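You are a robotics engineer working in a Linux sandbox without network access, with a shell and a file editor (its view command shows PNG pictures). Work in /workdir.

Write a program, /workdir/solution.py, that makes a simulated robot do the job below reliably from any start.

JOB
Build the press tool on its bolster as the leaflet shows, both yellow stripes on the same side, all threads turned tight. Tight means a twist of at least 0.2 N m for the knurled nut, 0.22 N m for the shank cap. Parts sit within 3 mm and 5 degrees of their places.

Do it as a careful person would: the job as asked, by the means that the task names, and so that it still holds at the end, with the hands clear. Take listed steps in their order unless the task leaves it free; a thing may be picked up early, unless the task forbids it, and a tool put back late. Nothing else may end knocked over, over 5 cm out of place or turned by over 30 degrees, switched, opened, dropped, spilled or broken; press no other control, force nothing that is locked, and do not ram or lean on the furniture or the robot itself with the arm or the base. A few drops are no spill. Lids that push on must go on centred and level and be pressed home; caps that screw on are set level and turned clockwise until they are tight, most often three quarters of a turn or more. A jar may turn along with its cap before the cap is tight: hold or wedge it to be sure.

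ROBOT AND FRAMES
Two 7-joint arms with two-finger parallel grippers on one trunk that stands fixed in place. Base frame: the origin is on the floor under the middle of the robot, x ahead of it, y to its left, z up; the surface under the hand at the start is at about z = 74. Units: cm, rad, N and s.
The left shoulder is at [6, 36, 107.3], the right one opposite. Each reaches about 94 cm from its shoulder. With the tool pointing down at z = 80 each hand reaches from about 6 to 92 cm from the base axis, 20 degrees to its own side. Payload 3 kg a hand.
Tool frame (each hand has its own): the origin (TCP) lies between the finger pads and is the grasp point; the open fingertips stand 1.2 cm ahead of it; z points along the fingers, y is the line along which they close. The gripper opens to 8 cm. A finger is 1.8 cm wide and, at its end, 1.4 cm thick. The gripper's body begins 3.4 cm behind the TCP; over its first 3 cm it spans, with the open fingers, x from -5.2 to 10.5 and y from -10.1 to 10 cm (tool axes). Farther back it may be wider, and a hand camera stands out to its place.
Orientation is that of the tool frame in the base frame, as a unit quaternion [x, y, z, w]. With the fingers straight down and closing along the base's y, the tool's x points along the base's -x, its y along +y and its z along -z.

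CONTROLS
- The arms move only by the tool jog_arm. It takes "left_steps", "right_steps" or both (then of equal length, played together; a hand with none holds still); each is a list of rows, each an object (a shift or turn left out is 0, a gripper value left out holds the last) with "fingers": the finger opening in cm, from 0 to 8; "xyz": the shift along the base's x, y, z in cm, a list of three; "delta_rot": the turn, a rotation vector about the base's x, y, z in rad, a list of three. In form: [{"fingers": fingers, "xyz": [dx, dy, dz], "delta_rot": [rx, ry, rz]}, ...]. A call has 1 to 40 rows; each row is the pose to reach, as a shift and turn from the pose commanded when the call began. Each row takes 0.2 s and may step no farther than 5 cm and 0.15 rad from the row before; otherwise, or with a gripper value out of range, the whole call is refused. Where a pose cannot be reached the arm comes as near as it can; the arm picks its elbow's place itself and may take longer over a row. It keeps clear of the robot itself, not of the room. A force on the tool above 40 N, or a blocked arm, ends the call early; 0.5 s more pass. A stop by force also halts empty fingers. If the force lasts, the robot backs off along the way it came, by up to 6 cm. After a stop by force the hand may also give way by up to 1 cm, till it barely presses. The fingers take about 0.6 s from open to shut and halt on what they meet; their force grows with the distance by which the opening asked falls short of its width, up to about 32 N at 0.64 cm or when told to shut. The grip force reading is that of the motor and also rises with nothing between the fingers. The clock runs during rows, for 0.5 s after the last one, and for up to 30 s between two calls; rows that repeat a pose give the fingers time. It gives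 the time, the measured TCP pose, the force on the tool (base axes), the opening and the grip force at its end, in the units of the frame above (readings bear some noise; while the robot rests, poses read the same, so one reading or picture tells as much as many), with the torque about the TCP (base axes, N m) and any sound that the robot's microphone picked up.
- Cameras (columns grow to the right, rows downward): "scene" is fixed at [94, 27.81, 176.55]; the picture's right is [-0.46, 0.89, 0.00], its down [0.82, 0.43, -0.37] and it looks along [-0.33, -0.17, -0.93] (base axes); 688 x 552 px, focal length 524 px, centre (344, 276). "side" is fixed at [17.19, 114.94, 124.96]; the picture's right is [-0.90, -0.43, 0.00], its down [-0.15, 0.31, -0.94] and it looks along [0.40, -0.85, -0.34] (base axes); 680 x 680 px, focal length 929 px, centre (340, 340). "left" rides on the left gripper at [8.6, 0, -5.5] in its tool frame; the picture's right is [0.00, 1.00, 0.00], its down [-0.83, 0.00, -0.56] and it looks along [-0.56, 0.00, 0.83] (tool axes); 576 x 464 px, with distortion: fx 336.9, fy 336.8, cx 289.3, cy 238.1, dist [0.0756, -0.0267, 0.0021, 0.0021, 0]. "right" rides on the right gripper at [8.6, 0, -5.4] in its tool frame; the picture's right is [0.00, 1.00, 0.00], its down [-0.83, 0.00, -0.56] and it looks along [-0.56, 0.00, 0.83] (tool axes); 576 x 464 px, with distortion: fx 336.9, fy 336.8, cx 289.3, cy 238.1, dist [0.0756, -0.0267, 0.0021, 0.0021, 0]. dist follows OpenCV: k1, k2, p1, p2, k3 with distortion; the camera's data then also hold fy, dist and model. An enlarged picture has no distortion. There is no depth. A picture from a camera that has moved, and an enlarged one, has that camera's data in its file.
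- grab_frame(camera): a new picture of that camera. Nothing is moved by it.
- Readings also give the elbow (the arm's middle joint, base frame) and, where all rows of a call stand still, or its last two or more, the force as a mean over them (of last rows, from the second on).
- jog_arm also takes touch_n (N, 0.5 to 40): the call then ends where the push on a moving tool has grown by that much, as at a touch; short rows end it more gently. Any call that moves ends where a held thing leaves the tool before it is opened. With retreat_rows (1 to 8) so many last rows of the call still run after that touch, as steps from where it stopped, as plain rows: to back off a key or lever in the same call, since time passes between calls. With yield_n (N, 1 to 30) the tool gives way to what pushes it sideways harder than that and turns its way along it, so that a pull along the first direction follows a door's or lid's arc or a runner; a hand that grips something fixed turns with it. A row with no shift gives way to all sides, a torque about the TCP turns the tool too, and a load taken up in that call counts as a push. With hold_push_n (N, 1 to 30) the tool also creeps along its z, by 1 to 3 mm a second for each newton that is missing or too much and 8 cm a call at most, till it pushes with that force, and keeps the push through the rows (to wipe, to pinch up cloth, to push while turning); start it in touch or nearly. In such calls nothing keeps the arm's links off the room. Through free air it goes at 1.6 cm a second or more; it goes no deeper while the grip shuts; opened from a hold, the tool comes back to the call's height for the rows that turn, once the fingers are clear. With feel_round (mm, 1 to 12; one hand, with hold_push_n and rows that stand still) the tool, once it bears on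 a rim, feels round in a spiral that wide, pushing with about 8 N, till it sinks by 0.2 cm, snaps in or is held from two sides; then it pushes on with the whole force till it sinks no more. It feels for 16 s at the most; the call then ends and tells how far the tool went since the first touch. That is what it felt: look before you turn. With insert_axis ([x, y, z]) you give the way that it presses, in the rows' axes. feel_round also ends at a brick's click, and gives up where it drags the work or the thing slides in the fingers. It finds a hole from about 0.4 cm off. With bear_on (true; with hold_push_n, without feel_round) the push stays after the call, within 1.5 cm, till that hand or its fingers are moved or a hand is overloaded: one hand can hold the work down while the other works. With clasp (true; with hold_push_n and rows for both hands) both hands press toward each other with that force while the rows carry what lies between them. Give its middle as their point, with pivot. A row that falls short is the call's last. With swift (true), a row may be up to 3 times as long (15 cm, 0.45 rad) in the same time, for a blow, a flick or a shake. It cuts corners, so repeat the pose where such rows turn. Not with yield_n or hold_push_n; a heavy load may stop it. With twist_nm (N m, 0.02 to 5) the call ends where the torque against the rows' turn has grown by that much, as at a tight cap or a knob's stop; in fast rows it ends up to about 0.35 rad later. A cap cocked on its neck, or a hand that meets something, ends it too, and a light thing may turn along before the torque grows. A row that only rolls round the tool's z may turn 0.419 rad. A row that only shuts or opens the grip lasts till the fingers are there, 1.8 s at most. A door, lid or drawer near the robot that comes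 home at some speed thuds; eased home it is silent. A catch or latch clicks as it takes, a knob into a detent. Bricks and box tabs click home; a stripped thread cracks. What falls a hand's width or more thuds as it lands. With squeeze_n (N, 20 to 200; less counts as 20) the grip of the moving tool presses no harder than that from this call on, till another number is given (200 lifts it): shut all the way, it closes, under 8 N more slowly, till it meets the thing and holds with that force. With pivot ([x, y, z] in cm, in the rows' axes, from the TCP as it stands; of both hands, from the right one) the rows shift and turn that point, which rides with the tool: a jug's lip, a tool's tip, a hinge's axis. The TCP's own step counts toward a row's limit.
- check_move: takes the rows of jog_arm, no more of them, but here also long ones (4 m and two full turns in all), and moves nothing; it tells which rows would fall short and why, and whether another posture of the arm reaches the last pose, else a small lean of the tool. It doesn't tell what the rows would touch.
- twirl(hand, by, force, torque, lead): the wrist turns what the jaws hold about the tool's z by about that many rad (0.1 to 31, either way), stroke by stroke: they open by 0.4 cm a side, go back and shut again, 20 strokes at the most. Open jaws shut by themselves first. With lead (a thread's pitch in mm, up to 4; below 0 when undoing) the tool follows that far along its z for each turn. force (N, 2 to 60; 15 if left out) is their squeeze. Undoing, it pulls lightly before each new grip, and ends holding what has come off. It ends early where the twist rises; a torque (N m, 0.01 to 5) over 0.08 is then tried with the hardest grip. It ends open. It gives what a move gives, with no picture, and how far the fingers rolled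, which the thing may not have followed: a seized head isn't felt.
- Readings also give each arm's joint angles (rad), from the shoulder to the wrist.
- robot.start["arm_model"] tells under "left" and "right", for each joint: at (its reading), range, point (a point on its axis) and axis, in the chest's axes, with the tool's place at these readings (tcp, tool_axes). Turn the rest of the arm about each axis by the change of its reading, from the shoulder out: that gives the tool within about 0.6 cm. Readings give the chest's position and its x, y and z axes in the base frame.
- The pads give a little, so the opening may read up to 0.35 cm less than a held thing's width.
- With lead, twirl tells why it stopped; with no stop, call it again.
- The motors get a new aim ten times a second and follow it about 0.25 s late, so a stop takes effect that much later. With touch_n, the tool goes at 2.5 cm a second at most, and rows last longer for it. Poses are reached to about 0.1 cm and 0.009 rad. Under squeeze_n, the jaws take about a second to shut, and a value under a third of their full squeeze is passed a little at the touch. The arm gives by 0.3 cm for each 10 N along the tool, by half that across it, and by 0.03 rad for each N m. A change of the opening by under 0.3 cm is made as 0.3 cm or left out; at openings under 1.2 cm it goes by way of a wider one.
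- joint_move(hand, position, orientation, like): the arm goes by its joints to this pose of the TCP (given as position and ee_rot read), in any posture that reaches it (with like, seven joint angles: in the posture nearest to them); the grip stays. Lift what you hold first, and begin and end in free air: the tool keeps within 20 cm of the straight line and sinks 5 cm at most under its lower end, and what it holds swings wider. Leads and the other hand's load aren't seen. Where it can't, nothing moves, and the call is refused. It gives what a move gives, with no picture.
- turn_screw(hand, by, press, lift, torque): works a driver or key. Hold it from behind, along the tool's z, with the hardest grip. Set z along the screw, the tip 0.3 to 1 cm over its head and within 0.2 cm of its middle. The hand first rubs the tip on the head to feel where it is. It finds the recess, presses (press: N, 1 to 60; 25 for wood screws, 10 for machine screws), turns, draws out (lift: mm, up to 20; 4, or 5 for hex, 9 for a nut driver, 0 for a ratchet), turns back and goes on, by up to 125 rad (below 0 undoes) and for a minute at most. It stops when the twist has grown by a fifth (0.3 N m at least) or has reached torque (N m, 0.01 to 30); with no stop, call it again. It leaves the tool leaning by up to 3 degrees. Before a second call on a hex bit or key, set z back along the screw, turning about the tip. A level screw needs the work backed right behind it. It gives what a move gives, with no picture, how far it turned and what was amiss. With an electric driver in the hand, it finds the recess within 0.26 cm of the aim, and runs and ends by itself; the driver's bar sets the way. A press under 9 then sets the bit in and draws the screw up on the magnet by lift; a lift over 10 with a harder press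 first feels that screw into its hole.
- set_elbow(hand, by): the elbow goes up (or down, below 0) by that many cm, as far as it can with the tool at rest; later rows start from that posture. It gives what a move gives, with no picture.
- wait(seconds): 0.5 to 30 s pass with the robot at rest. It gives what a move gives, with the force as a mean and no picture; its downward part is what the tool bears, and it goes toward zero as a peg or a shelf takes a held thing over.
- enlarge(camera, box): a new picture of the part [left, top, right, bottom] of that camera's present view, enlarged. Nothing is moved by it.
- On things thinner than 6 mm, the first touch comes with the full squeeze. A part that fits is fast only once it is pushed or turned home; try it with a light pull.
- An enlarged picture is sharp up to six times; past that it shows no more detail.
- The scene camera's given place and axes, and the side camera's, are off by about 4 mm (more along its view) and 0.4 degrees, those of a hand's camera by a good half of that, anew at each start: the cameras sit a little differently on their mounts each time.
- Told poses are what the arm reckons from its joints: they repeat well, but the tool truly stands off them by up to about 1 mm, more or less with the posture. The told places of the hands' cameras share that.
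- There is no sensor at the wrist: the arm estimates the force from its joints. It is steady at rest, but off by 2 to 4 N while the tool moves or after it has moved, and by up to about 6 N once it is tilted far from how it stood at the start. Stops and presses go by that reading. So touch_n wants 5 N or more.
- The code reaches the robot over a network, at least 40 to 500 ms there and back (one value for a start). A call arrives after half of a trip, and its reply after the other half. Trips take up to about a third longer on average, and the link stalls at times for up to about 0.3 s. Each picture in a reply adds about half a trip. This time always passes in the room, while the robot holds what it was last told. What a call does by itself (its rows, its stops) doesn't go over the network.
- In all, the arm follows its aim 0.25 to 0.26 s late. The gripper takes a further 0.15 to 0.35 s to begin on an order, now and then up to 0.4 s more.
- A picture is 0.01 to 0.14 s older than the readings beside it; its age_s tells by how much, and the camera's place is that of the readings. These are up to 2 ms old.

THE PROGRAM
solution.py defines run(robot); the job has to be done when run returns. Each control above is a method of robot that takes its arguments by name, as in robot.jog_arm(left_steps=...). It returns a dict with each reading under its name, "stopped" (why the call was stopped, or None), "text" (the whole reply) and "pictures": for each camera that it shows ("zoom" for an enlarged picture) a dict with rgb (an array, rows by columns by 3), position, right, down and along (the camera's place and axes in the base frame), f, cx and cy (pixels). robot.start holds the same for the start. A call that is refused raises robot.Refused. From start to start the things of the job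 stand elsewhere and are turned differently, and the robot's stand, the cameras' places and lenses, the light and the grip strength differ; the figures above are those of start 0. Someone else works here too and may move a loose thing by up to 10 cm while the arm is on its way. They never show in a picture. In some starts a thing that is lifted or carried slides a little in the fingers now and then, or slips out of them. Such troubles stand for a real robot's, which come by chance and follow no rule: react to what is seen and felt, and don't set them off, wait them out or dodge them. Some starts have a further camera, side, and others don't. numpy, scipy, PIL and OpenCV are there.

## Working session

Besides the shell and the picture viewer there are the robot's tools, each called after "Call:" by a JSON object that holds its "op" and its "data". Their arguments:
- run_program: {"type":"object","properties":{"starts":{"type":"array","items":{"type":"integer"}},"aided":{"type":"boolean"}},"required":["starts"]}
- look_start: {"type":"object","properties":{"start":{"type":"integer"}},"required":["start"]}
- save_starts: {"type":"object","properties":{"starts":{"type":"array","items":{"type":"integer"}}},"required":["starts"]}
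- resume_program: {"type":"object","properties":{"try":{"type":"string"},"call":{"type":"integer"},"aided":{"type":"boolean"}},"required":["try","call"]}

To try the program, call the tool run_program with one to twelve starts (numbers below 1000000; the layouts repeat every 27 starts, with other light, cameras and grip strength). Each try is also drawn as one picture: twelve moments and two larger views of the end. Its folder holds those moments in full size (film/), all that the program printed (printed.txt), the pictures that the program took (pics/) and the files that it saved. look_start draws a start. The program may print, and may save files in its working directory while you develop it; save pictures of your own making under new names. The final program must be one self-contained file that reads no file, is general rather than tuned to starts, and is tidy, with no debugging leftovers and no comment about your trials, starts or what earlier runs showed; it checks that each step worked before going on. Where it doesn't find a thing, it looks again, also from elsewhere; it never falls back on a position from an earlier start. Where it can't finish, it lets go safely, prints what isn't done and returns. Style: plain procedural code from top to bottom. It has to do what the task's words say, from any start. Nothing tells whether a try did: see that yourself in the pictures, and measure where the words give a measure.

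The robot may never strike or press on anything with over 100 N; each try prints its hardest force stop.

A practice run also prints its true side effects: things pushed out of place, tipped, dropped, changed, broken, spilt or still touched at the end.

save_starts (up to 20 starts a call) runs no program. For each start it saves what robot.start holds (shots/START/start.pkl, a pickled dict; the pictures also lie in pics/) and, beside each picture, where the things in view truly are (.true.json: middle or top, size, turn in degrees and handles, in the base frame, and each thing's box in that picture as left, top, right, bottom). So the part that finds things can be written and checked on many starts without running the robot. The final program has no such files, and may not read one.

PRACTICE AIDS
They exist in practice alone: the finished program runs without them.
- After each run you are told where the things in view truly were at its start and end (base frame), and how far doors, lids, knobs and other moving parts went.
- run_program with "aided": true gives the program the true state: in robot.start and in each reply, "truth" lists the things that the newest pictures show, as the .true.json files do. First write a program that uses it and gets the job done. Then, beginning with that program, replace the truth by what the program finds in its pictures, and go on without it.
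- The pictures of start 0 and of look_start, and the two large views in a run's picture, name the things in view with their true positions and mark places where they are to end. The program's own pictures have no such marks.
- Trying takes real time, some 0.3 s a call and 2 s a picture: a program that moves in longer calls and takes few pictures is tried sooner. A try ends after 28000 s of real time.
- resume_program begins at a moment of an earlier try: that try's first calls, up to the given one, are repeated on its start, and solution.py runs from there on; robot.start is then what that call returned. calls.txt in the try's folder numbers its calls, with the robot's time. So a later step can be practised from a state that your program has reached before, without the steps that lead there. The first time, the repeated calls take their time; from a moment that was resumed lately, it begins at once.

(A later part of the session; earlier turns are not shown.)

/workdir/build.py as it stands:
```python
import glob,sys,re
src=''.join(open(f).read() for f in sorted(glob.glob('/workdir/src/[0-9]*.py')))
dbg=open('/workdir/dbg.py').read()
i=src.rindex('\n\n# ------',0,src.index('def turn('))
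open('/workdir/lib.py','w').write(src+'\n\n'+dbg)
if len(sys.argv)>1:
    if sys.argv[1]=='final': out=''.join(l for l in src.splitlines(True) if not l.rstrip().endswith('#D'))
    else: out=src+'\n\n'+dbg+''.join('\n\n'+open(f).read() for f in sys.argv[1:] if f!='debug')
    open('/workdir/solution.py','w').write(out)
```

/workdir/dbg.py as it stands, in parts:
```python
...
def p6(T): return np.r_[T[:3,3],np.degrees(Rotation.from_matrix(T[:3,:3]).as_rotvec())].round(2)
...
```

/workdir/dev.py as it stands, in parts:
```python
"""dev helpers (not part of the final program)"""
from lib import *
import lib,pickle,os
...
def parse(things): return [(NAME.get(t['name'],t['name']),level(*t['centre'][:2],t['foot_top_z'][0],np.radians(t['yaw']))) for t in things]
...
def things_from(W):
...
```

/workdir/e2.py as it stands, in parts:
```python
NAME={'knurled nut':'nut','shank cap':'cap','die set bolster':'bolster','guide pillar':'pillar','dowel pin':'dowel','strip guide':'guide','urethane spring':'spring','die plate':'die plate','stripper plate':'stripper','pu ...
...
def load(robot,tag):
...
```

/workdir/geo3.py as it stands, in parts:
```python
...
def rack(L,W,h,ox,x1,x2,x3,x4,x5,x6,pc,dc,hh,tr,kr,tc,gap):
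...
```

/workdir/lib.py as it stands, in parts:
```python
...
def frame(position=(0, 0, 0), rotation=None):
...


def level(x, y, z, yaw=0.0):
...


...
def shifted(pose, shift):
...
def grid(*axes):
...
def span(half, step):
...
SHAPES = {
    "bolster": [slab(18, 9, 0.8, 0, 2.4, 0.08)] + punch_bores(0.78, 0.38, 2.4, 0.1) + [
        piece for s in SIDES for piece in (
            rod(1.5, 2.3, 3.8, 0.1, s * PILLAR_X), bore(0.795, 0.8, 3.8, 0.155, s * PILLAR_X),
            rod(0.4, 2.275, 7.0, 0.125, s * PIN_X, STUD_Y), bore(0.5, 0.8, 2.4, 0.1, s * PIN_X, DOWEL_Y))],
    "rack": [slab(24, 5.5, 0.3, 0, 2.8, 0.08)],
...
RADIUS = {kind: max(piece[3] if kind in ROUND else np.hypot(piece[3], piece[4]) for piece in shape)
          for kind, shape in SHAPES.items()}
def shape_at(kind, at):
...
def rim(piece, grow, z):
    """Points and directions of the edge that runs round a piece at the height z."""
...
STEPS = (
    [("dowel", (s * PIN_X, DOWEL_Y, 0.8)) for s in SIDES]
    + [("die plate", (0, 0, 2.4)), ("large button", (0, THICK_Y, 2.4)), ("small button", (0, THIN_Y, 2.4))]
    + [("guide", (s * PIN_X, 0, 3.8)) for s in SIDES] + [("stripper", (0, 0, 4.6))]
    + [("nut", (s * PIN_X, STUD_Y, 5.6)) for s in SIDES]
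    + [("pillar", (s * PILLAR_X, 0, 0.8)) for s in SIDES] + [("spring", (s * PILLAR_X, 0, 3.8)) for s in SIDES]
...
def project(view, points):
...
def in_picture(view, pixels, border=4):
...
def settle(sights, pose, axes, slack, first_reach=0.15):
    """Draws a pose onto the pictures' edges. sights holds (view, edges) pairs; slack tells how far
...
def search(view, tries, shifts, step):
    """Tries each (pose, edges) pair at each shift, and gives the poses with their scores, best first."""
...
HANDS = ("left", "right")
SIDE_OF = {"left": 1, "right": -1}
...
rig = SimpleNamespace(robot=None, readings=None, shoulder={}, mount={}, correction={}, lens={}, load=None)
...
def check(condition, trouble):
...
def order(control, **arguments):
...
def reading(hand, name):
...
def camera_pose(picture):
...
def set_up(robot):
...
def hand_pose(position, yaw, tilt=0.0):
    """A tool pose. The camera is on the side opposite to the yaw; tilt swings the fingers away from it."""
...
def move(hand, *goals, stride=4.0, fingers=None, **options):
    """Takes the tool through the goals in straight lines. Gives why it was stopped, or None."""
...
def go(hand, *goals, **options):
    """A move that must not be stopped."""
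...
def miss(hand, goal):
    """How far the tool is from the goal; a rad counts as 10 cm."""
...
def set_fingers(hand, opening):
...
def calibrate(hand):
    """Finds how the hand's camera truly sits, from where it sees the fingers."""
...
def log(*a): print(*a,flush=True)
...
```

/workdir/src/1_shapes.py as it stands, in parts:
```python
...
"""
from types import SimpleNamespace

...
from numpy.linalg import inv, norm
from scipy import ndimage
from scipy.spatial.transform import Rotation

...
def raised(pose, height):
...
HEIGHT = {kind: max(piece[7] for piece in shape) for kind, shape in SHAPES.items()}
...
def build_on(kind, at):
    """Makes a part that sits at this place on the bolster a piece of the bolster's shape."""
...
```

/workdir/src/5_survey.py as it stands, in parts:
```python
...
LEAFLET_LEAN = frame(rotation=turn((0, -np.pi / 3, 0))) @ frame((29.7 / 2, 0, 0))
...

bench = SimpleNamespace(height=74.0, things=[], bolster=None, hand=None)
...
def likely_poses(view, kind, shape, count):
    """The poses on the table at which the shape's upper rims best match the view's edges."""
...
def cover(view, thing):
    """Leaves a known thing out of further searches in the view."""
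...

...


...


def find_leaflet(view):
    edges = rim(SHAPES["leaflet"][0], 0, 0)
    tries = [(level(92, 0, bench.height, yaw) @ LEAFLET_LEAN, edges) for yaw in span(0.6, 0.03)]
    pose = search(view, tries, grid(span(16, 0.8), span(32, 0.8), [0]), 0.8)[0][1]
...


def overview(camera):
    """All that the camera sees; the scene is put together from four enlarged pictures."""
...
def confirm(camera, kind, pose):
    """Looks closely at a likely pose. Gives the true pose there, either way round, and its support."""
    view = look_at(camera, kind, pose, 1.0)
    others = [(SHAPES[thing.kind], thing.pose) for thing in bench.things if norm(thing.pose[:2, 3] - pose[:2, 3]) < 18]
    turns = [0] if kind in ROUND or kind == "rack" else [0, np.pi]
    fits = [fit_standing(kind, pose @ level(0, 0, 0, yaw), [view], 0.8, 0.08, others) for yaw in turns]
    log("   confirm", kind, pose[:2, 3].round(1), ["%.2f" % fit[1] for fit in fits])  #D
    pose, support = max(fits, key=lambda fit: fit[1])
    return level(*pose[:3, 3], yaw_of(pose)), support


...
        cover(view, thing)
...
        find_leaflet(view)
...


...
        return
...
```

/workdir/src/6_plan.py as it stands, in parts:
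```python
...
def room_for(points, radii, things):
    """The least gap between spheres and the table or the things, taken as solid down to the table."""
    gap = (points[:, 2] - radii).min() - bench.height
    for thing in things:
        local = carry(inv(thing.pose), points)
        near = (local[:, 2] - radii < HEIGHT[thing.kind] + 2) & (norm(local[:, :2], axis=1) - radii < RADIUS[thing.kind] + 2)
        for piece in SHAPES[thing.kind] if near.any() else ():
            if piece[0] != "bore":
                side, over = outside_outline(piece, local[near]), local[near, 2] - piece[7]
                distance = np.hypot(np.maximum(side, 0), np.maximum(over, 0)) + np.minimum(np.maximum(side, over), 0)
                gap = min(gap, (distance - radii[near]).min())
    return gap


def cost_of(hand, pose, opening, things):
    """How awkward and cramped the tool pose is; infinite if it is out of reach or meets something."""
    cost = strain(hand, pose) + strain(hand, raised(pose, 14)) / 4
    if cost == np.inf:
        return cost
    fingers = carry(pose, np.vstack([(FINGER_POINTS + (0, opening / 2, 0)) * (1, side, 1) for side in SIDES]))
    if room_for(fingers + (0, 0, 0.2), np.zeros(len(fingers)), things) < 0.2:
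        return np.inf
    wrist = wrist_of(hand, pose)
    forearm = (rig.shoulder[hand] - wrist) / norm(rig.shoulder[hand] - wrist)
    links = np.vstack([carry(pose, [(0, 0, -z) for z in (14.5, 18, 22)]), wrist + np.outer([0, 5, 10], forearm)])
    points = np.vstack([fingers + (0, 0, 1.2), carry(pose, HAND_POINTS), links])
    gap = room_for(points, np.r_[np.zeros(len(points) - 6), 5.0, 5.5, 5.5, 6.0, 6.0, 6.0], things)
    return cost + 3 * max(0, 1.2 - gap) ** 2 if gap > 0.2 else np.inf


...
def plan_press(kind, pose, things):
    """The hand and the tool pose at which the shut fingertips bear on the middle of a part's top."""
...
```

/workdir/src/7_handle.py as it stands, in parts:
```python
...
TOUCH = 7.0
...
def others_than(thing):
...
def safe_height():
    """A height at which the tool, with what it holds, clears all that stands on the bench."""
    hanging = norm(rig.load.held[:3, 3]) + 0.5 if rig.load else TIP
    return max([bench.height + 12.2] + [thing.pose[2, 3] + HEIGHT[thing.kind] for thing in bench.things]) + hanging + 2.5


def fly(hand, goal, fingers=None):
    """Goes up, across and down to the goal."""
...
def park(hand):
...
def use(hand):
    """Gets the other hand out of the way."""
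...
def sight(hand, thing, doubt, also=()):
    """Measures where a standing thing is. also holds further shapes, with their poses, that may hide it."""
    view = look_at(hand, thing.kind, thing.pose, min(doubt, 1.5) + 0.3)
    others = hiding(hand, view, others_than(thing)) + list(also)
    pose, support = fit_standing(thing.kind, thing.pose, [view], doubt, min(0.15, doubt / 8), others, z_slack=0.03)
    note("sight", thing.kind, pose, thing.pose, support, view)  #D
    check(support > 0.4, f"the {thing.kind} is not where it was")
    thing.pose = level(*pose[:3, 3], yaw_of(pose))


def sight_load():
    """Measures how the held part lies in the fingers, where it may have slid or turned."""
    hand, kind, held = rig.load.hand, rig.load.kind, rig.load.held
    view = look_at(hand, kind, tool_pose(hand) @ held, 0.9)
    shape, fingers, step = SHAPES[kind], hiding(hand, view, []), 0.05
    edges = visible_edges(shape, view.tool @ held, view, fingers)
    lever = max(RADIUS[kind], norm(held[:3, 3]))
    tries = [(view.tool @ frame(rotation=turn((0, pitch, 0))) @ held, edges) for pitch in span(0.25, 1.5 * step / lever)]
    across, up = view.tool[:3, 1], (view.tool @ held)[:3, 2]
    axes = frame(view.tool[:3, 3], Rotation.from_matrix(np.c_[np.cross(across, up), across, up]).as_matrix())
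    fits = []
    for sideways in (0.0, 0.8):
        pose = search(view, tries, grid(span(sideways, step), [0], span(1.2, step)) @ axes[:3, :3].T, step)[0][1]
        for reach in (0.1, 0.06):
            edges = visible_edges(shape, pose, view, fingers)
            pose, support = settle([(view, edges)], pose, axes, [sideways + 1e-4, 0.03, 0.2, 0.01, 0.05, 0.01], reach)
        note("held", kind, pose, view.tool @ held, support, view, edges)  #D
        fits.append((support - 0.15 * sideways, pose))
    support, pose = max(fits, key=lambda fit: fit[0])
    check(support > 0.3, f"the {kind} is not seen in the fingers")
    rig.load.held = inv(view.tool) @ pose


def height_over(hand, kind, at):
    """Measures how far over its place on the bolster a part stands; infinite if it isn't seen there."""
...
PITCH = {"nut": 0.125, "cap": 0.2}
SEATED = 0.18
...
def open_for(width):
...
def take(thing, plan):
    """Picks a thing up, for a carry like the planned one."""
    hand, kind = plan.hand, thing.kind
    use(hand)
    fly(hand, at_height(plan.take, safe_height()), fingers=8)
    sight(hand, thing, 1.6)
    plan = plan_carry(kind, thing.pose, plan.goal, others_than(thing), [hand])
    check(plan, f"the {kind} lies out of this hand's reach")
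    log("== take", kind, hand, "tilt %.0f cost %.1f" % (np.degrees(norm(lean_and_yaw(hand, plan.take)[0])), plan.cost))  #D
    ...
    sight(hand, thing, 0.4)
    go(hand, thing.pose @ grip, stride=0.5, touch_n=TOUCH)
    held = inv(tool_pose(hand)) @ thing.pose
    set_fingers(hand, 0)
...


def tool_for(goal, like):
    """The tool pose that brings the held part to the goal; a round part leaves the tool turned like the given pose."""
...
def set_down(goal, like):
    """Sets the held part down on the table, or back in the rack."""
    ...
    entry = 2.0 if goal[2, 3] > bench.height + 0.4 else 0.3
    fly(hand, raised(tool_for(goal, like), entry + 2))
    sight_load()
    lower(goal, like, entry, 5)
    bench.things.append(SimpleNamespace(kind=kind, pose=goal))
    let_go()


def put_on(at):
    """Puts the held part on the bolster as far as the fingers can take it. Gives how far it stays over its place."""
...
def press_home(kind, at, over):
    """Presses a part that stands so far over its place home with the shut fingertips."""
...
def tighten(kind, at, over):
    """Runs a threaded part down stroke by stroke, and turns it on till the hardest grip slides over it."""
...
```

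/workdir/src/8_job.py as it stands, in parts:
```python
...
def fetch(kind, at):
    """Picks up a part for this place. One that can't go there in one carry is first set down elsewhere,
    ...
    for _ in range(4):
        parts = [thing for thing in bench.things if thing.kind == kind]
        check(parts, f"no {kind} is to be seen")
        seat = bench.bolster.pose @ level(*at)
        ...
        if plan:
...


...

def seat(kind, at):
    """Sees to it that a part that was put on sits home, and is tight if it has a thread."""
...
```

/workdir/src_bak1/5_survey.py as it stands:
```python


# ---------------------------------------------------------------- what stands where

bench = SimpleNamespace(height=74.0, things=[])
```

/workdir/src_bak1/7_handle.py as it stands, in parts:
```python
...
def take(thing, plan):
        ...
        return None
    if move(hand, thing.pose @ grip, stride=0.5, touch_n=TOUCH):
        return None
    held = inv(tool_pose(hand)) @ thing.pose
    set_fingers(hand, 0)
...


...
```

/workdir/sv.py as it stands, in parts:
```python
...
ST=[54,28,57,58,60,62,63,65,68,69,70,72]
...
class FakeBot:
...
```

```bash
cd /workdir && python3 - <<'E'
p='src/5_survey.py'; s=open(p).read()
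s=s.replace('''RACK_SLOTS = [("pillar", -10), ("pillar", -5.5), ("dowel", -1.2), ("dowel", 2.4), ("thin punch", 6), ("thick punch", 10)]
''','''RACK_SLOTS = {"pillar": (-10, -5.5), "dowel": (-1.2, 2.4), "thin punch": (6,), "thick punch": (10,)}
RACK_FLOOR = 0.8
LARGEST_FIRST = ("bolster", "punch plate", "rack", "stripper", "die plate", "cap", "spring", "pillar", "thick punch",
                 "guide", "nut", "large button", "dowel", "thin punch", "small button")
''')
s=s.replace('''def find_leaflet(view):
    edges = rim(SHAPES["leaflet"][0], 0, 0)
    tries = [(level(92, 0, bench.height, yaw) @ LEAFLET_LEAN, edges) for yaw in span(0.6, 0.03)]
    pose = search(view, tries, grid(span(16, 0.8), span(32, 0.8), [0]), 0.8)[0][1]
    return settle([(view, edges)], pose, frame(pose[:3, 3]), [1, 1, 0.1, 0.003, 0.003, 0.1], 0.6)
''','''def note_down(view, kind, pose):
    bench.things.append(SimpleNamespace(kind=kind, pose=pose))
    cover(view, bench.things[-1])


def things_of(kind):
    return [thing for thing in bench.things if thing.kind == kind]


def find_leaflet(view):
    edges = rim(SHAPES["leaflet"][0], 0, 0)
    tries = [(level(92, 0, bench.height, yaw) @ LEAFLET_LEAN, edges) for yaw in span(0.6, 0.03)]
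    pose = search(view, tries, grid(span(16, 0.8), span(32, 0.8), [0]), 0.8)[0][1]
    pose, support = settle([(view, edges)], pose, frame(pose[:3, 3]), [1, 1, 0.1, 0.003, 0.003, 0.1], 0.6)
    log("   leaflet", pose[:3, 3], "%.2f" % support)  #D
    if support > 0.35:
        note_down(view, "leaflet", pose)
''')
s=s.replace("[view], 0.5, 0.08, others)","[view], 0.8, 0.08, others)")
s+='''

def find_things(camera, wanted, earlier=()):
    """Looks for the wanted kinds that aren't on the list of things yet: where the earlier things were,
    in the rack, and all over the table."""
    view = overview(camera)
    for thing in bench.things:
        cover(view, thing)
    if not things_of("leaflet"):
        find_leaflet(view)
    for source in ("earlier", "anywhere"):
        for kind in LARGEST_FIRST:
            slots = [rack.pose @ level(x, 0, RACK_FLOOR) for rack in things_of("rack") for x in RACK_SLOTS.get(kind, ())]
            pick_out(camera, view, kind, wanted, slots)
            lacking = wanted.count(kind) - len(things_of(kind))
            if source == "earlier":
                pick_out(camera, view, kind, wanted, [thing.pose for thing in earlier if thing.kind == kind])
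            elif lacking > 0:
                pins = [piece for pin in RACK_SLOTS if pin in wanted and kind == "rack"
                        for x in RACK_SLOTS[pin] for piece in shape_at(pin, (x, 0, RACK_FLOOR))]
                pick_out(camera, view, kind, wanted, likely_poses(view, kind, SHAPES[kind] + pins, lacking + 1))


def pick_out(camera, view, kind, wanted, poses):
    """Puts those of the poses on the list of things at which a wanted part truly stands."""
    if len(things_of(kind)) >= wanted.count(kind):
        return
    poses = [pose for pose in poses if in_picture(view, project(view, pose[:3, 3]))]
    for pose, support in sorted((confirm(camera, kind, pose) for pose in poses), key=lambda fit: -fit[1]):
        known = any(norm(thing.pose[:2, 3] - pose[:2, 3]) < RADIUS[kind] for thing in things_of(kind))
        if support > (0.42 if kind == "rack" else 0.55) and not known and len(things_of(kind)) < wanted.count(kind):
            note_down(view, kind, pose)
'''
open(p,'w').write(s)
E
python3 build.py; cat > t_sv2.py <<'E'
from sv import *
import time,sys
L=[]
lib.log=lambda *a:L.append(a)
for s in (map(int,sys.argv[1:]) if sys.argv[1:] else ST):
    R=FakeBot(s); set_up(R); W=things_from(parse(R.d['truth'])); t0=time.time(); bench.things=[]; L.clear()
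    wanted=['bolster','rack']+[k for k,_ in STEPS]; find_things('scene',wanted)
    E=[(min((w.pose[:2,3]-t.pose[:2,3] for w in W if w.kind==t.kind),key=norm),t) for t in bench.things if any(w.kind==t.kind for w in W)]
    off=E[0][0]; 
    print(s,'%.0fs'%(time.time()-t0),len(bench.things),off.round(1),'resid %.2f'%max(norm(e-off) for e,t in E),'flips',[(a[1][:4],*a[3]) for a in L if a[0]=='   confirm' and len(a[3])==2 and float(max(a[3]))>.65],flush=True)
    pickle.dump([(t.kind,shifted(t.pose,(*off,0 if t.kind=='leaflet' else (74.8 if t.kind in RACK_SLOTS else 74)-t.pose[2,3]))) for t in bench.things],open(f'lay/{s%27}.pkl','wb'))
E
mkdir -p lay; (python3 t_sv2.py 54 28 57 58 60 62 > v/o1.txt &  python3 t_sv2.py 63 65 68 69 70 72 > v/o2.txt; wait); cat v/o1.txt v/o2.txt | tr -d "'"
```

```text
54 41s 21 [0.7 0.3] resid 0.36 flips [(bols, 0.76, 0.52), (punc, 0.81, 0.65), (stri, 0.77, 0.31), (die , 0.79, 0.39), (guid, 0.82, 0.47), (guid, 0.77, 0.49)]
28 42s 21 [ 0.1 -0.8] resid 0.53 flips [(bols, 0.71, 0.51), (punc, 0.80, 0.66), (stri, 0.83, 0.36), (die , 0.77, 0.41), (guid, 0.76, 0.48), (guid, 0.76, 0.49)]
57 41s 21 [1.  0.5] resid 0.38 flips [(bols, 0.83, 0.57), (punc, 0.81, 0.67), (stri, 0.80, 0.34), (die , 0.78, 0.34), (guid, 0.81, 0.52), (guid, 0.80, 0.51)]
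58 41s 21 [-0.2  0.7] resid 0.70 flips [(bols, 0.77, 0.53), (punc, 0.78, 0.59), (stri, 0.82, 0.35), (die , 0.74, 0.38), (guid, 0.78, 0.46), (guid, 0.69, 0.42)]
60 42s 21 [-0.   0.2] resid 0.31 flips [(bols, 0.76, 0.57), (punc, 0.78, 0.64), (stri, 0.78, 0.32), (die , 0.77, 0.34), (guid, 0.84, 0.50), (guid, 0.87, 0.54)]
62 41s 21 [0. 0.] resid 0.30 flips [(bols, 0.78, 0.50), (punc, 0.83, 0.68), (stri, 0.82, 0.35), (die , 0.79, 0.37), (guid, 0.82, 0.47), (guid, 0.73, 0.47)]
63 41s 21 [ 0.  -0.7] resid 0.27 flips [(bols, 0.72, 0.47), (punc, 0.75, 0.61), (stri, 0.86, 0.37), (die , 0.76, 0.43), (guid, 0.78, 0.47), (guid, 0.79, 0.51)]
65 42s 21 [ 0.3 -0.5] resid 0.20 flips [(bols, 0.77, 0.49), (punc, 0.74, 0.61), (stri, 0.83, 0.34), (die , 0.74, 0.34), (guid, 0.81, 0.52), (guid, 0.79, 0.52)]
68 41s 21 [-1.2  1.2] resid 0.44 flips [(bols, 0.79, 0.55), (punc, 0.72, 0.57), (stri, 0.78, 0.32), (die , 0.82, 0.40), (guid, 0.75, 0.50), (guid, 0.72, 0.37)]
69 41s 21 [-0.4 -0.1] resid 0.24 flips [(bols, 0.78, 0.54), (punc, 0.82, 0.67), (stri, 0.80, 0.29), (die , 0.76, 0.41), (guid, 0.85, 0.52), (guid, 0.81, 0.50)]
70 41s 21 [ 0.1 -0.5] resid 0.39 flips [(bols, 0.75, 0.47), (punc, 0.79, 0.67), (stri, 0.86, 0.36), (die , 0.74, 0.35), (guid, 0.77, 0.45), (guid, 0.76, 0.48)]
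72 41s 21 [ 0.2 -0. ] resid 0.51 flips [(bols, 0.72, 0.46), (punc, 0.78, 0.64), (stri, 0.74, 0.31), (die , 0.77, 0.32), (guid, 0.67, 0.43), (guid, 0.69, 0.42)]
```

```bash
cd /workdir && python3 - <<'E'
p='src/5_survey.py'; s=open(p).read()
s=s.replace("[view], 0.8, 0.08, others) for yaw in turns]","[view], 0.8, 0.08, others, 1e-4) for yaw in turns]")
open(p,'w').write(s)

p='src/6_plan.py'; s=open(p).read()
s=s.replace('''    """The least gap between spheres and the table or the things, taken as solid down to the table."""
    gap = (points[:, 2] - radii).min() - bench.height
''','''    """The least gap between spheres and the things, taken as solid down to the table."""
    gap = np.inf
''')
s=s.replace('''    gap = room_for(points, np.r_[np.zeros(len(points) - 6), 5.0, 5.5, 5.5, 6.0, 6.0, 6.0], things)
''','''    radii = np.r_[np.zeros(len(points) - 6), 5.0, 5.5, 5.5, 6.0, 6.0, 6.0]
    gap = min(room_for(points, radii, things), (points[:, 2] - radii).min() - bench.height)
''')
open(p,'w').write(s)

p='src/7_handle.py'; s=open(p).read()
s=s.replace('''    return max([bench.height + 12.2] + [thing.pose[2, 3] + HEIGHT[thing.kind] for thing in bench.things]) + hanging + 2.5
''','''    return bench.height + max(RACK_FLOOR + HEIGHT["pillar"], HEIGHT["bolster"]) + hanging + 2.5
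''')
s=s.replace("others, z_slack=0.03)","others, 0.03 if doubt < 2 else 0.5)")
s=s.replace('''def sight_load():''','''def survey(steps):
    """Finds the bolster, the rack and the parts for the given steps: with the scene camera, then with the hands'."""
    wanted = ["bolster", "rack"] + [kind for kind, _ in steps]
    earlier, bench.things = bench.things, []
    find_things("scene", wanted, earlier)
    for bolster in things_of("bolster"):
        square_scene(bolster)
    for hand in HANDS:
        for y in (12, 40):
            if any(len(things_of(kind)) < wanted.count(kind) for kind in wanted):
                use(hand)
                fly(hand, hand_pose((62, y * SIDE_OF[hand], bench.height + 30), 0, -0.2), fingers=8)
                find_things(hand, wanted, earlier)
    check(things_of("bolster"), "the bolster is not to be seen")
    bench.bolster = things_of("bolster")[0]
    log("== survey", len(bench.things), "things, height %.2f" % bench.height)  #D


def square_scene(bolster):
    """Measures the bolster with a hand, and corrects the scene camera and what it has found by the difference."""
    x, y, z = bolster.pose[:3, 3]
    hand = HANDS[int(y < 0)]
    use(hand)
    fly(hand, hand_pose((min(x - 5, 70), y, safe_height() + 4), 0), fingers=8)
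    sight(hand, bolster, 2.8)
    shift = bolster.pose[:3, 3] - (x, y, z)
    for thing in others_than(bolster):
        thing.pose = shifted(thing.pose, shift)
    camera = camera_pose(rig.lens["scene"])
    rig.correction["scene"] = inv(camera) @ shifted(camera @ rig.correction["scene"], shift)
    bench.height += shift[2]


def sight_load():''')
s=s.replace('''    go(hand, thing.pose @ grip, stride=0.5, touch_n=TOUCH)
''','''    move(hand, thing.pose @ grip, stride=0.5, touch_n=TOUCH)
    check(miss(hand, thing.pose @ grip) < 0.35, f"the fingers don't get round the {kind}")
''')
s=s.replace('''    fly(hand, raised(tool_for(goal, like), entry + 2))
    sight_load()
''','''    fly(hand, raised(tool_for(goal, like), entry + 2))
    with suppress(Trouble):
        sight_load()
''')
open(p,'w').write(s)

p='src/1_shapes.py'; s=open(p).read()
s=s.replace("from types import","from contextlib import suppress\nfrom types import").replace("from scipy import ndimage\n","")
open(p,'w').write(s)

p='src/8_job.py'; s=open(p).read()
s=s.replace('''        parts = [thing for thing in bench.things if thing.kind == kind]
''','''        parts = things_of(kind)
''')
i=s.index('def seat(')
s=s[:i]+'''def seat(kind, at, over):
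    """Sees to it that a part that stands so far over its place sits home, and is tight if it has a thread."""
    for attempt in range(3):
        check(over < np.inf, f"the {kind} is not seen on the bolster")
        if over < SEATED and (attempt or kind not in PITCH):
            return
        hand = tighten(kind, at, over) if kind in PITCH else press_home(kind, at, over)
        over = height_over(hand, kind, at)
    check(over < SEATED, f"the {kind} stays {over:.1f} cm over its place")


def do_step(kind, at, still_needed):
    """Builds a part in. If too few of its kind lie on the bench, one may be on the bolster already."""
    over = np.inf
    if len(things_of(kind)) < still_needed:
        hand, tool = plan_press(kind, bench.bolster.pose @ level(*at), bench.things)
        use(hand)
        fly(hand, raised(tool, 7), fingers=8)
        over = height_over(hand, kind, at)
    if over == np.inf:
        fetch(kind, at)
        over = put_on(at)
        if kind not in PITCH:
            over = height_over(bench.hand, kind, at)
    seat(kind, at, over)
    build_on(kind, at)


def get_clear():
    """Puts back what a hand still holds, and parks both hands."""
    if rig.load and reading(rig.load.hand, "gripper_width") > 0.3:
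        set_down(rig.load.home, rig.load.take)
    rig.load = None
    for hand in HANDS:
        if reading(hand, "gripper_width") < 7.7:
            set_fingers(hand, open_for(reading(hand, "gripper_width")))
        park(hand)


def run(robot):
    set_up(robot)
    for hand in HANDS:
        support = calibrate(hand)
        log("calibrated", hand, p6(rig.correction[hand]), "%.2f" % support)  #D
    steps, troubles = list(STEPS), []
    while steps and len(troubles) < 16 and troubles.count(len(steps)) < 5:
        try:
            get_clear()
            survey(steps)
            while steps:
                kind, at = steps[0]
                log("==== step", len(STEPS) - len(steps), kind, "t", rig.readings["t"], "call", _CALLS[0])  #D
                save_step(len(STEPS) - len(steps))  #D
                do_step(kind, at, sum(step[0] == kind for step in steps))
                steps.pop(0)
        except (Trouble, robot.Refused) as trouble:
            print(f"Trouble at the {steps[0][0]}: {trouble}")
            troubles.append(len(steps))
    with suppress(Trouble, robot.Refused):
        get_clear()
    print("Not built in: " + ", ".join(kind for kind, _ in steps) if steps else "The press tool is built.")
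'''
open(p,'w').write(s)
E
cat >> dbg.py <<'E'
def save_step(n):
    import pickle; pickle.dump((dict(bench.__dict__),{k:v for k,v in rig.__dict__.items() if k!='robot'},SHAPES['bolster'],HEIGHT['bolster'],_CALLS[0]),open('step%02d.pkl'%n,'wb'))
E
sed -i 's/^from lib import \*/from lib import *\nfrom scipy import ndimage/' dev.py
cat > e3.py <<'E'
import pickle
def run(robot):
    global log
    L=[]; log=lambda *a:L.append(' '.join(map(str,a)))
    set_up(robot)
    q=[calibrate(h) for h in HANDS]
    get_clear(); survey(STEPS)
    T=[(NAME[t['name']],np.r_[t['centre'][:2],t['foot_top_z'][0]]) for t in robot.start['truth']+order('grab_frame',camera='scene')['truth']]
    e=max(min(norm(t.pose[:3,3]-p) for t in things_of(k)) for k,p in T)
    pickle.dump([(t.kind,t.pose) for t in bench.things],open('lay.pkl','wb')); open('log.txt','w').write('\n'.join(L))
    print(np.round(q,2),len(bench.things),'h %.2f err %.2f'%(bench.height,e),[l for l in L if 'sight' in l],rig.readings['t'])
E
python3 build.py e2.py e3.py && python3 -c "import solution"
```

```text
(no output)
```

Call:
{"op": "run_program", "data": {"starts": [29,32,7,10,12,13,17,19], "aided": true}}

```text
start 29: the program ran to its end; ended at 76 s after 56 calls; force stops 0; side effects: none; picture: runs/027_start29/film.png
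truly, at the start (base frame, cm): die set bolster middle [54.3, 0.5, 77.5], turned 122.0 degrees; guide pillar middle [81.6, 32.4, 80.5], turned -88.0 degrees; dowel pin middle [81.9, 23.6, 77.1], turned -88.0 degrees; strip guide middle [67.2, 7.4, 74.4], turned 26.0 degrees; urethane spring middle [80.4, 0.7, 76.5], turned 62.0 degrees; guide pillar middle [81.8, 27.9, 80.5], turned -88.0 degrees; dowel pin middle [82.1, 20.0, 77.1], turned -88.0 degrees; strip guide middle [72.7, 37.7, 74.4], turned 33.0 degrees; urethane spring middle [50.2, -24.7, 76.5], turned -44.0 degrees; die plate middle [69.1, 16.7, 74.7], turned 109.0 degrees; stripper plate middle [59.1, -21.6, 74.5], turned 65.0 degrees; punch plate middle [78.1, -13.2, 75.4], turned -57.0 degrees; small die button middle [64.3, 38.6, 74.7], turned -28.0 degrees; thin punch middle [82.2, 16.5, 78.7], turned -88.0 degrees; large die button middle [81.7, 39.3, 74.7], turned -155.0 degrees; thick punch middle [82.4, 12.5, 78.7], turned -88.0 degrees
truly, at the end (base frame, cm): die set bolster middle [54.3, 0.5, 77.5], turned 122.0 degrees; guide pillar middle [81.6, 32.4, 80.5], turned -88.0 degrees; dowel pin middle [81.9, 23.6, 77.1], turned -88.0 degrees; strip guide middle [67.2, 7.4, 74.4], turned 26.0 degrees; urethane spring middle [80.4, 0.7, 76.5], turned 62.0 degrees; guide pillar middle [81.8, 27.9, 80.5], turned -88.0 degrees; dowel pin middle [82.1, 20.0, 77.1], turned -88.0 degrees; strip guide middle [72.7, 37.7, 74.4], turned 33.0 degrees; urethane spring middle [50.2, -24.7, 76.5], turned -44.0 degrees; die plate middle [69.1, 16.7, 74.7], turned 109.0 degrees; stripper plate middle [59.1, -21.6, 74.5], turned 65.0 degrees; punch plate middle [78.1, -13.2, 75.4], turned -57.0 degrees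; small die button middle [64.3, 38.6, 74.7], turned -28.0 degrees; thin punch middle [82.2, 16.5, 78.7], turned -88.0 degrees; large die button middle [81.7, 39.3, 74.7], turned -155.0 degrees; thick punch middle [82.4, 12.5, 78.7], turned -88.0 degrees
[0.87 0.93] 21 h 73.93 err 0.32 ['[1] sight bolster [ 54.15   0.45  73.93 121.64] d [ 0.61 -0.84 -0.07 -0.    0.1   0.15] q 0.74 rt 198'] 75.6

start 32: the program ran to its end; ended at 85 s after 56 calls; force stops 0; side effects: none; picture: runs/027_start32/film.png
truly, at the start (base frame, cm): die set bolster middle [68.8, 6.5, 77.5], turned -89.0 degrees; guide pillar middle [79.1, 38.8, 80.5], turned -88.0 degrees; dowel pin middle [79.5, 30.0, 77.1], turned -88.0 degrees; strip guide middle [58.3, 20.9, 74.4], turned 89.0 degrees; urethane spring middle [57.2, -29.8, 76.5], turned 68.0 degrees; guide pillar middle [79.3, 34.3, 80.5], turned -88.0 degrees; dowel pin middle [79.6, 26.4, 77.1], turned -88.0 degrees; strip guide middle [67.1, 50.6, 74.4], turned 121.0 degrees; urethane spring middle [70.6, -8.2, 76.5], turned -172.0 degrees; die plate middle [54.0, 34.1, 74.7], turned 107.0 degrees; stripper plate middle [52.6, -9.2, 74.5], turned -141.0 degrees; punch plate middle [80.0, -15.0, 75.4], turned -85.0 degrees; small die button middle [72.0, 35.7, 74.7], turned -137.0 degrees; thin punch middle [79.8, 22.8, 78.7], turned -88.0 degrees; large die button middle [72.1, 43.5, 74.7], turned 94.0 degrees; thick punch middle [79.9, 18.8, 78.7], turned -88.0 degrees
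truly, at the end (base frame, cm): die set bolster middle [68.8, 6.5, 77.5], turned -89.0 degrees; guide pillar middle [79.1, 38.8, 80.5], turned -88.0 degrees; dowel pin middle [79.5, 30.0, 77.1], turned -88.0 degrees; strip guide middle [58.3, 20.9, 74.4], turned 89.0 degrees; urethane spring middle [57.2, -29.8, 76.5], turned 68.0 degrees; guide pillar middle [79.3, 34.3, 80.5], turned -88.0 degrees; dowel pin middle [79.6, 26.4, 77.1], turned -88.0 degrees; strip guide middle [67.1, 50.6, 74.4], turned 121.0 degrees; urethane spring middle [70.6, -8.2, 76.5], turned -172.0 degrees; die plate middle [54.0, 34.1, 74.7], turned 107.0 degrees; stripper plate middle [52.6, -9.2, 74.5], turned -141.0 degrees; punch plate middle [80.0, -15.0, 75.4], turned -85.0 degrees; small die button middle [72.0, 35.7, 74.7], turned -137.0 degrees; thin punch middle [79.8, 22.8, 78.7], turned -88.0 degrees; large die button middle [72.1, 43.5, 74.7], turned 94.0 degrees; thick punch middle [79.9, 18.8, 78.7], turned -88.0 degrees
[0.95 0.94] 21 h 74.03 err 0.29 ['[1] sight bolster [ 68.79   6.45  74.03 -88.71] d [ 0.35  0.27  0.03 -0.13  0.    0.22] q 0.79 rt 199'] 83.5

start 7: the program ran to its end; ended at 68 s after 56 calls; force stops 0; side effects: none; picture: runs/027_start7/film.png
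truly, at the start (base frame, cm): die set bolster middle [63.1, 25.4, 77.5], turned 14.0 degrees; guide pillar middle [80.5, 41.3, 80.5], turned -88.0 degrees; dowel pin middle [80.7, 32.5, 77.1], turned -88.0 degrees; strip guide middle [73.1, 38.6, 74.4], turned -164.0 degrees; urethane spring middle [49.7, 0.9, 76.5], turned 20.0 degrees; guide pillar middle [80.6, 36.8, 80.5], turned -88.0 degrees; dowel pin middle [80.8, 28.9, 77.1], turned -88.0 degrees; strip guide middle [54.2, 40.4, 74.4], turned 21.0 degrees; urethane spring middle [71.6, -10.2, 76.5], turned -112.0 degrees; die plate middle [79.1, 51.1, 74.7], turned 131.0 degrees; stripper plate middle [64.7, -38.8, 74.5], turned 57.0 degrees; punch plate middle [68.2, 7.5, 75.4], turned -151.0 degrees; small die button middle [80.5, 11.8, 74.7], turned 103.0 degrees; thin punch middle [80.9, 25.3, 78.7], turned -88.0 degrees; large die button middle [67.9, 45.2, 74.7], turned 153.0 degrees; thick punch middle [81.0, 21.3, 78.7], turned -88.0 degrees
truly, at the end (base frame, cm): die set bolster middle [63.1, 25.4, 77.5], turned 14.0 degrees; guide pillar middle [80.5, 41.3, 80.5], turned -88.0 degrees; dowel pin middle [80.7, 32.5, 77.1], turned -88.0 degrees; strip guide middle [73.1, 38.6, 74.4], turned -164.0 degrees; urethane spring middle [49.7, 0.9, 76.5], turned 20.0 degrees; guide pillar middle [80.6, 36.8, 80.5], turned -88.0 degrees; dowel pin middle [80.8, 28.9, 77.1], turned -88.0 degrees; strip guide middle [54.2, 40.4, 74.4], turned 21.0 degrees; urethane spring middle [71.6, -10.2, 76.5], turned -112.0 degrees; die plate middle [79.1, 51.1, 74.7], turned 131.0 degrees; stripper plate middle [64.7, -38.8, 74.5], turned 57.0 degrees; punch plate middle [68.2, 7.5, 75.4], turned -151.0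 degrees; small die button middle [80.5, 11.8, 74.7], turned 103.0 degrees; thin punch middle [80.9, 25.3, 78.7], turned -88.0 degrees; large die button middle [67.9, 45.2, 74.7], turned 153.0 degrees; thick punch middle [81.0, 21.3, 78.7], turned -88.0 degrees
[0.9  0.87] 21 h 74.05 err 0.35 ['[1] sight bolster [63.2  25.32 74.05 14.35] d [-0.99  0.44  0.05 -0.16 -0.09 -0.28] q 0.73 rt 184'] 67.8

start 10: the program ran to its end; ended at 73 s after 56 calls; force stops 0; side effects: none; picture: runs/027_start10/film.png
truly, at the start (base frame, cm): die set bolster middle [73.9, 5.4, 77.5], turned 141.0 degrees; guide pillar middle [72.5, 37.9, 80.5], turned -72.0 degrees; dowel pin middle [75.2, 29.6, 77.1], turned -72.0 degrees; strip guide middle [80.7, 49.0, 74.4], turned -101.0 degrees; urethane spring middle [52.7, 9.4, 76.5], turned -23.0 degrees; guide pillar middle [73.9, 33.7, 80.5], turned -72.0 degrees; dowel pin middle [76.3, 26.1, 77.1], turned -72.0 degrees; strip guide middle [63.3, 33.1, 74.4], turned -3.0 degrees; urethane spring middle [51.0, -24.0, 76.5], turned 47.0 degrees; die plate middle [64.0, 21.3, 74.7], turned -103.0 degrees; stripper plate middle [55.6, -34.3, 74.5], turned 151.0 degrees; punch plate middle [67.8, -18.3, 75.4], turned 177.0 degrees; small die button middle [58.2, -3.4, 74.7], turned -129.0 degrees; thin punch middle [77.5, 22.7, 78.7], turned -72.0 degrees; large die button middle [89.6, 32.9, 74.7], turned 171.0 degrees; thick punch middle [78.7, 18.9, 78.7], turned -72.0 degrees
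truly, at the end (base frame, cm): die set bolster middle [73.9, 5.4, 77.5], turned 141.0 degrees; guide pillar middle [72.5, 37.9, 80.5], turned -72.0 degrees; dowel pin middle [75.2, 29.6, 77.1], turned -72.0 degrees; strip guide middle [80.7, 49.0, 74.4], turned -101.0 degrees; urethane spring middle [52.7, 9.4, 76.5], turned -23.0 degrees; guide pillar middle [73.9, 33.7, 80.5], turned -72.0 degrees; dowel pin middle [76.3, 26.1, 77.1], turned -72.0 degrees; strip guide middle [63.3, 33.1, 74.4], turned -3.0 degrees; urethane spring middle [51.0, -24.0, 76.5], turned 47.0 degrees; die plate middle [64.0, 21.3, 74.7], turned -103.0 degrees; stripper plate middle [55.6, -34.3, 74.5], turned 151.0 degrees; punch plate middle [67.8, -18.3, 75.4], turned 177.0 degrees; small die button middle [58.2, -3.4, 74.7], turned -129.0 degrees; thin punch middle [77.5, 22.7, 78.7], turned -72.0 degrees; large die button middle [89.6, 32.9, 74.7], turned 171.0 degrees; thick punch middle [78.7, 18.9, 78.7], turned -72.0 degrees
[0.91 0.92] 21 h 74.06 err 0.23 ['[1] sight bolster [ 73.83   5.37  74.06 141.23] d [0.43 0.24 0.06 0.01 0.07 0.17] q 0.71 rt 195'] 72.0

start 12: the program ran to its end; ended at 80 s after 56 calls; force stops 0; side effects: none; picture: runs/027_start12/film.png
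truly, at the start (base frame, cm): die set bolster middle [62.3, 0.2, 77.5], turned -137.0 degrees; guide pillar middle [68.9, 32.6, 80.5], turned -56.0 degrees; dowel pin middle [73.9, 25.4, 77.1], turned -56.0 degrees; strip guide middle [76.7, 0.9, 74.4], turned -119.0 degrees; urethane spring middle [87.7, -31.2, 76.5], turned 67.0 degrees; guide pillar middle [71.4, 28.9, 80.5], turned -56.0 degrees; dowel pin middle [75.9, 22.4, 77.1], turned -56.0 degrees; strip guide middle [72.4, 46.5, 74.4], turned -5.0 degrees; urethane spring middle [68.5, -31.5, 76.5], turned 115.0 degrees; die plate middle [57.0, 28.7, 74.7], turned -55.0 degrees; stripper plate middle [54.6, -24.3, 74.5], turned -164.0 degrees; punch plate middle [78.5, -21.0, 75.4], turned 88.0 degrees; small die button middle [62.1, 19.4, 74.7], turned 66.0 degrees; thin punch middle [77.9, 19.4, 78.7], turned -56.0 degrees; large die button middle [61.2, -12.1, 74.7], turned 179.0 degrees; thick punch middle [80.2, 16.1, 78.7], turned -56.0 degrees
truly, at the end (base frame, cm): die set bolster middle [62.3, 0.2, 77.5], turned -137.0 degrees; guide pillar middle [68.9, 32.6, 80.5], turned -56.0 degrees; dowel pin middle [73.9, 25.4, 77.1], turned -56.0 degrees; strip guide middle [76.7, 0.9, 74.4], turned -119.0 degrees; urethane spring middle [87.7, -31.2, 76.5], turned 67.0 degrees; guide pillar middle [71.4, 28.9, 80.5], turned -56.0 degrees; dowel pin middle [75.9, 22.4, 77.1], turned -56.0 degrees; strip guide middle [72.4, 46.5, 74.4], turned -5.0 degrees; urethane spring middle [68.5, -31.5, 76.5], turned 115.0 degrees; die plate middle [57.0, 28.7, 74.7], turned -55.0 degrees; stripper plate middle [54.6, -24.3, 74.5], turned -164.0 degrees; punch plate middle [78.5, -21.0, 75.4], turned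 88.0 degrees; small die button middle [62.1, 19.4, 74.7], turned 66.0 degrees; thin punch middle [77.9, 19.4, 78.7], turned -56.0 degrees; large die button middle [61.2, -12.1, 74.7], turned 179.0 degrees; thick punch middle [80.2, 16.1, 78.7], turned -56.0 degrees
[0.9  0.83] 21 h 73.99 err 0.26 ['[1] sight bolster [  62.29    0.22   73.99 -137.39] d [-0.3   0.17 -0.01 -0.02  0.02 -0.04] q 0.76 rt 201'] 79.1

start 13: the program ran to its end; ended at 82 s after 56 calls; force stops 0; side effects: none; picture: runs/027_start13/film.png
truly, at the start (base frame, cm): die set bolster middle [60.7, 16.6, 77.5], turned 89.0 degrees; guide pillar middle [81.0, 48.7, 80.5], turned -89.0 degrees; dowel pin middle [81.2, 39.9, 77.1], turned -89.0 degrees; strip guide middle [63.9, 52.2, 74.4], turned 41.0 degrees; urethane spring middle [65.9, -25.4, 76.5], turned -76.0 degrees; guide pillar middle [81.1, 44.2, 80.5], turned -89.0 degrees; dowel pin middle [81.3, 36.3, 77.1], turned -89.0 degrees; strip guide middle [72.3, 54.5, 74.4], turned 94.0 degrees; urethane spring middle [61.5, 4.1, 76.5], turned -14.0 degrees; die plate middle [68.7, 41.0, 74.7], turned -77.0 degrees; stripper plate middle [80.2, -8.5, 74.5], turned 165.0 degrees; punch plate middle [62.1, -14.8, 75.4], turned -26.0 degrees; small die button middle [82.0, 13.3, 74.7], turned -67.0 degrees; thin punch middle [81.4, 32.7, 78.7], turned -89.0 degrees; large die button middle [67.2, 31.4, 74.7], turned -151.0 degrees; thick punch middle [81.5, 28.7, 78.7], turned -89.0 degrees
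truly, at the end (base frame, cm): die set bolster middle [60.7, 16.6, 77.5], turned 89.0 degrees; guide pillar middle [81.0, 48.7, 80.5], turned -89.0 degrees; dowel pin middle [81.2, 39.9, 77.1], turned -89.0 degrees; strip guide middle [63.9, 52.2, 74.4], turned 41.0 degrees; urethane spring middle [65.9, -25.4, 76.5], turned -76.0 degrees; guide pillar middle [81.1, 44.2, 80.5], turned -89.0 degrees; dowel pin middle [81.3, 36.3, 77.1], turned -89.0 degrees; strip guide middle [72.3, 54.5, 74.4], turned 94.0 degrees; urethane spring middle [61.5, 4.1, 76.5], turned -14.0 degrees; die plate middle [68.7, 41.0, 74.7], turned -77.0 degrees; stripper plate middle [80.2, -8.5, 74.5], turned 165.0 degrees; punch plate middle [62.1, -14.8, 75.4], turned -26.0 degrees; small die button middle [82.0, 13.3, 74.7], turned -67.0 degrees; thin punch middle [81.4, 32.7, 78.7], turned -89.0 degrees; large die button middle [67.2, 31.4, 74.7], turned -151.0 degrees; thick punch middle [81.5, 28.7, 78.7], turned -89.0 degrees
[0.91 0.91] 21 h 73.93 err 0.31 ['[1] sight bolster [60.7  16.65 73.93 89.06] d [ 0.43 -0.68 -0.07 -0.04 -0.02  0.32] q 0.74 rt 191'] 80.8

start 17: the program ran to its end; ended at 77 s after 56 calls; force stops 0; side effects: none; picture: runs/027_start17/film.png
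truly, at the start (base frame, cm): die set bolster middle [68.9, 4.8, 77.5], turned 127.0 degrees; guide pillar middle [81.3, 41.1, 80.5], turned -86.0 degrees; dowel pin middle [81.9, 32.3, 77.1], turned -86.0 degrees; strip guide middle [51.0, 18.9, 74.4], turned 43.0 degrees; urethane spring middle [76.4, -35.4, 76.5], turned 147.0 degrees; guide pillar middle [81.6, 36.6, 80.5], turned -86.0 degrees; dowel pin middle [82.1, 28.7, 77.1], turned -86.0 degrees; strip guide middle [70.4, 32.0, 74.4], turned 162.0 degrees; urethane spring middle [69.8, -38.3, 76.5], turned -77.0 degrees; die plate middle [69.3, 41.4, 74.7], turned 86.0 degrees; stripper plate middle [48.4, -5.5, 74.5], turned -80.0 degrees; punch plate middle [51.9, -26.3, 75.4], turned 103.0 degrees; small die button middle [57.1, -0.5, 74.7], turned -56.0 degrees; thin punch middle [82.3, 25.1, 78.7], turned -86.0 degrees; large die button middle [51.6, 29.7, 74.7], turned -158.0 degrees; thick punch middle [82.6, 21.1, 78.7], turned -86.0 degrees
truly, at the end (base frame, cm): die set bolster middle [68.9, 4.8, 77.5], turned 127.0 degrees; guide pillar middle [81.3, 41.1, 80.5], turned -86.0 degrees; dowel pin middle [81.9, 32.3, 77.1], turned -86.0 degrees; strip guide middle [51.0, 18.9, 74.4], turned 43.0 degrees; urethane spring middle [76.4, -35.4, 76.5], turned 147.0 degrees; guide pillar middle [81.6, 36.6, 80.5], turned -86.0 degrees; dowel pin middle [82.1, 28.7, 77.1], turned -86.0 degrees; strip guide middle [70.4, 32.0, 74.4], turned 162.0 degrees; urethane spring middle [69.8, -38.3, 76.5], turned -77.0 degrees; die plate middle [69.3, 41.4, 74.7], turned 86.0 degrees; stripper plate middle [48.4, -5.5, 74.5], turned -80.0 degrees; punch plate middle [51.9, -26.3, 75.4], turned 103.0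 degrees; small die button middle [57.1, -0.5, 74.7], turned -56.0 degrees; thin punch middle [82.3, 25.1, 78.7], turned -86.0 degrees; large die button middle [51.6, 29.7, 74.7], turned -158.0 degrees; thick punch middle [82.6, 21.1, 78.7], turned -86.0 degrees
[0.91 0.95] 21 h 73.97 err 0.30 ['[1] sight bolster [ 68.84   4.82  73.97 127.25] d [ 0.85  0.23 -0.03 -0.03  0.   -0.13] q 0.78 rt 197'] 76.2

start 19: the program ran to its end; ended at 100 s after 56 calls; force stops 0; side effects: none; picture: runs/027_start19/film.png
truly, at the start (base frame, cm): die set bolster middle [71.6, 14.4, 77.5], turned -99.0 degrees; guide pillar middle [79.1, 52.7, 80.5], turned -85.0 degrees; dowel pin middle [79.9, 43.9, 77.1], turned -85.0 degrees; strip guide middle [60.8, 55.1, 74.4], turned -154.0 degrees; urethane spring middle [85.0, -22.0, 76.5], turned -100.0 degrees; guide pillar middle [79.5, 48.2, 80.5], turned -85.0 degrees; dowel pin middle [80.3, 40.3, 77.1], turned -85.0 degrees; strip guide middle [51.0, 43.6, 74.4], turned 86.0 degrees; urethane spring middle [60.4, 9.1, 76.5], turned -120.0 degrees; die plate middle [62.7, 38.6, 74.7], turned 156.0 degrees; stripper plate middle [61.3, -11.2, 74.5], turned -29.0 degrees; punch plate middle [78.1, -8.7, 75.4], turned -55.0 degrees; small die button middle [80.7, 13.3, 74.7], turned 150.0 degrees; thin punch middle [80.6, 36.7, 78.7], turned -85.0 degrees; large die button middle [62.6, 30.6, 74.7], turned 96.0 degrees; thick punch middle [81.0, 32.7, 78.7], turned -85.0 degrees
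truly, at the end (base frame, cm): die set bolster middle [71.6, 14.4, 77.5], turned -99.0 degrees; guide pillar middle [79.1, 52.7, 80.5], turned -85.0 degrees; dowel pin middle [79.9, 43.9, 77.1], turned -85.0 degrees; strip guide middle [60.8, 55.1, 74.4], turned -154.0 degrees; urethane spring middle [85.0, -22.0, 76.5], turned -100.0 degrees; guide pillar middle [79.5, 48.2, 80.5], turned -85.0 degrees; dowel pin middle [80.3, 40.3, 77.1], turned -85.0 degrees; strip guide middle [51.0, 43.6, 74.4], turned 86.0 degrees; urethane spring middle [60.4, 9.1, 76.5], turned -120.0 degrees; die plate middle [62.7, 38.6, 74.7], turned 156.0 degrees; stripper plate middle [61.3, -11.2, 74.5], turned -29.0 degrees; punch plate middle [78.1, -8.7, 75.4], turned -55.0 degrees; small die button middle [80.7, 13.3, 74.7], turned 150.0 degrees; thin punch middle [80.6, 36.7, 78.7], turned -85.0 degrees; large die button middle [62.6, 30.6, 74.7], turned 96.0 degrees; thick punch middle [81.0, 32.7, 78.7], turned -85.0 degrees
[0.91 0.91] 21 h 73.99 err 0.12 ['[1] sight bolster [ 71.65  14.39  73.99 -99.58] d [-1.01  0.3  -0.01 -0.04 -0.06 -0.21] q 0.81 rt 203'] 98.4
```

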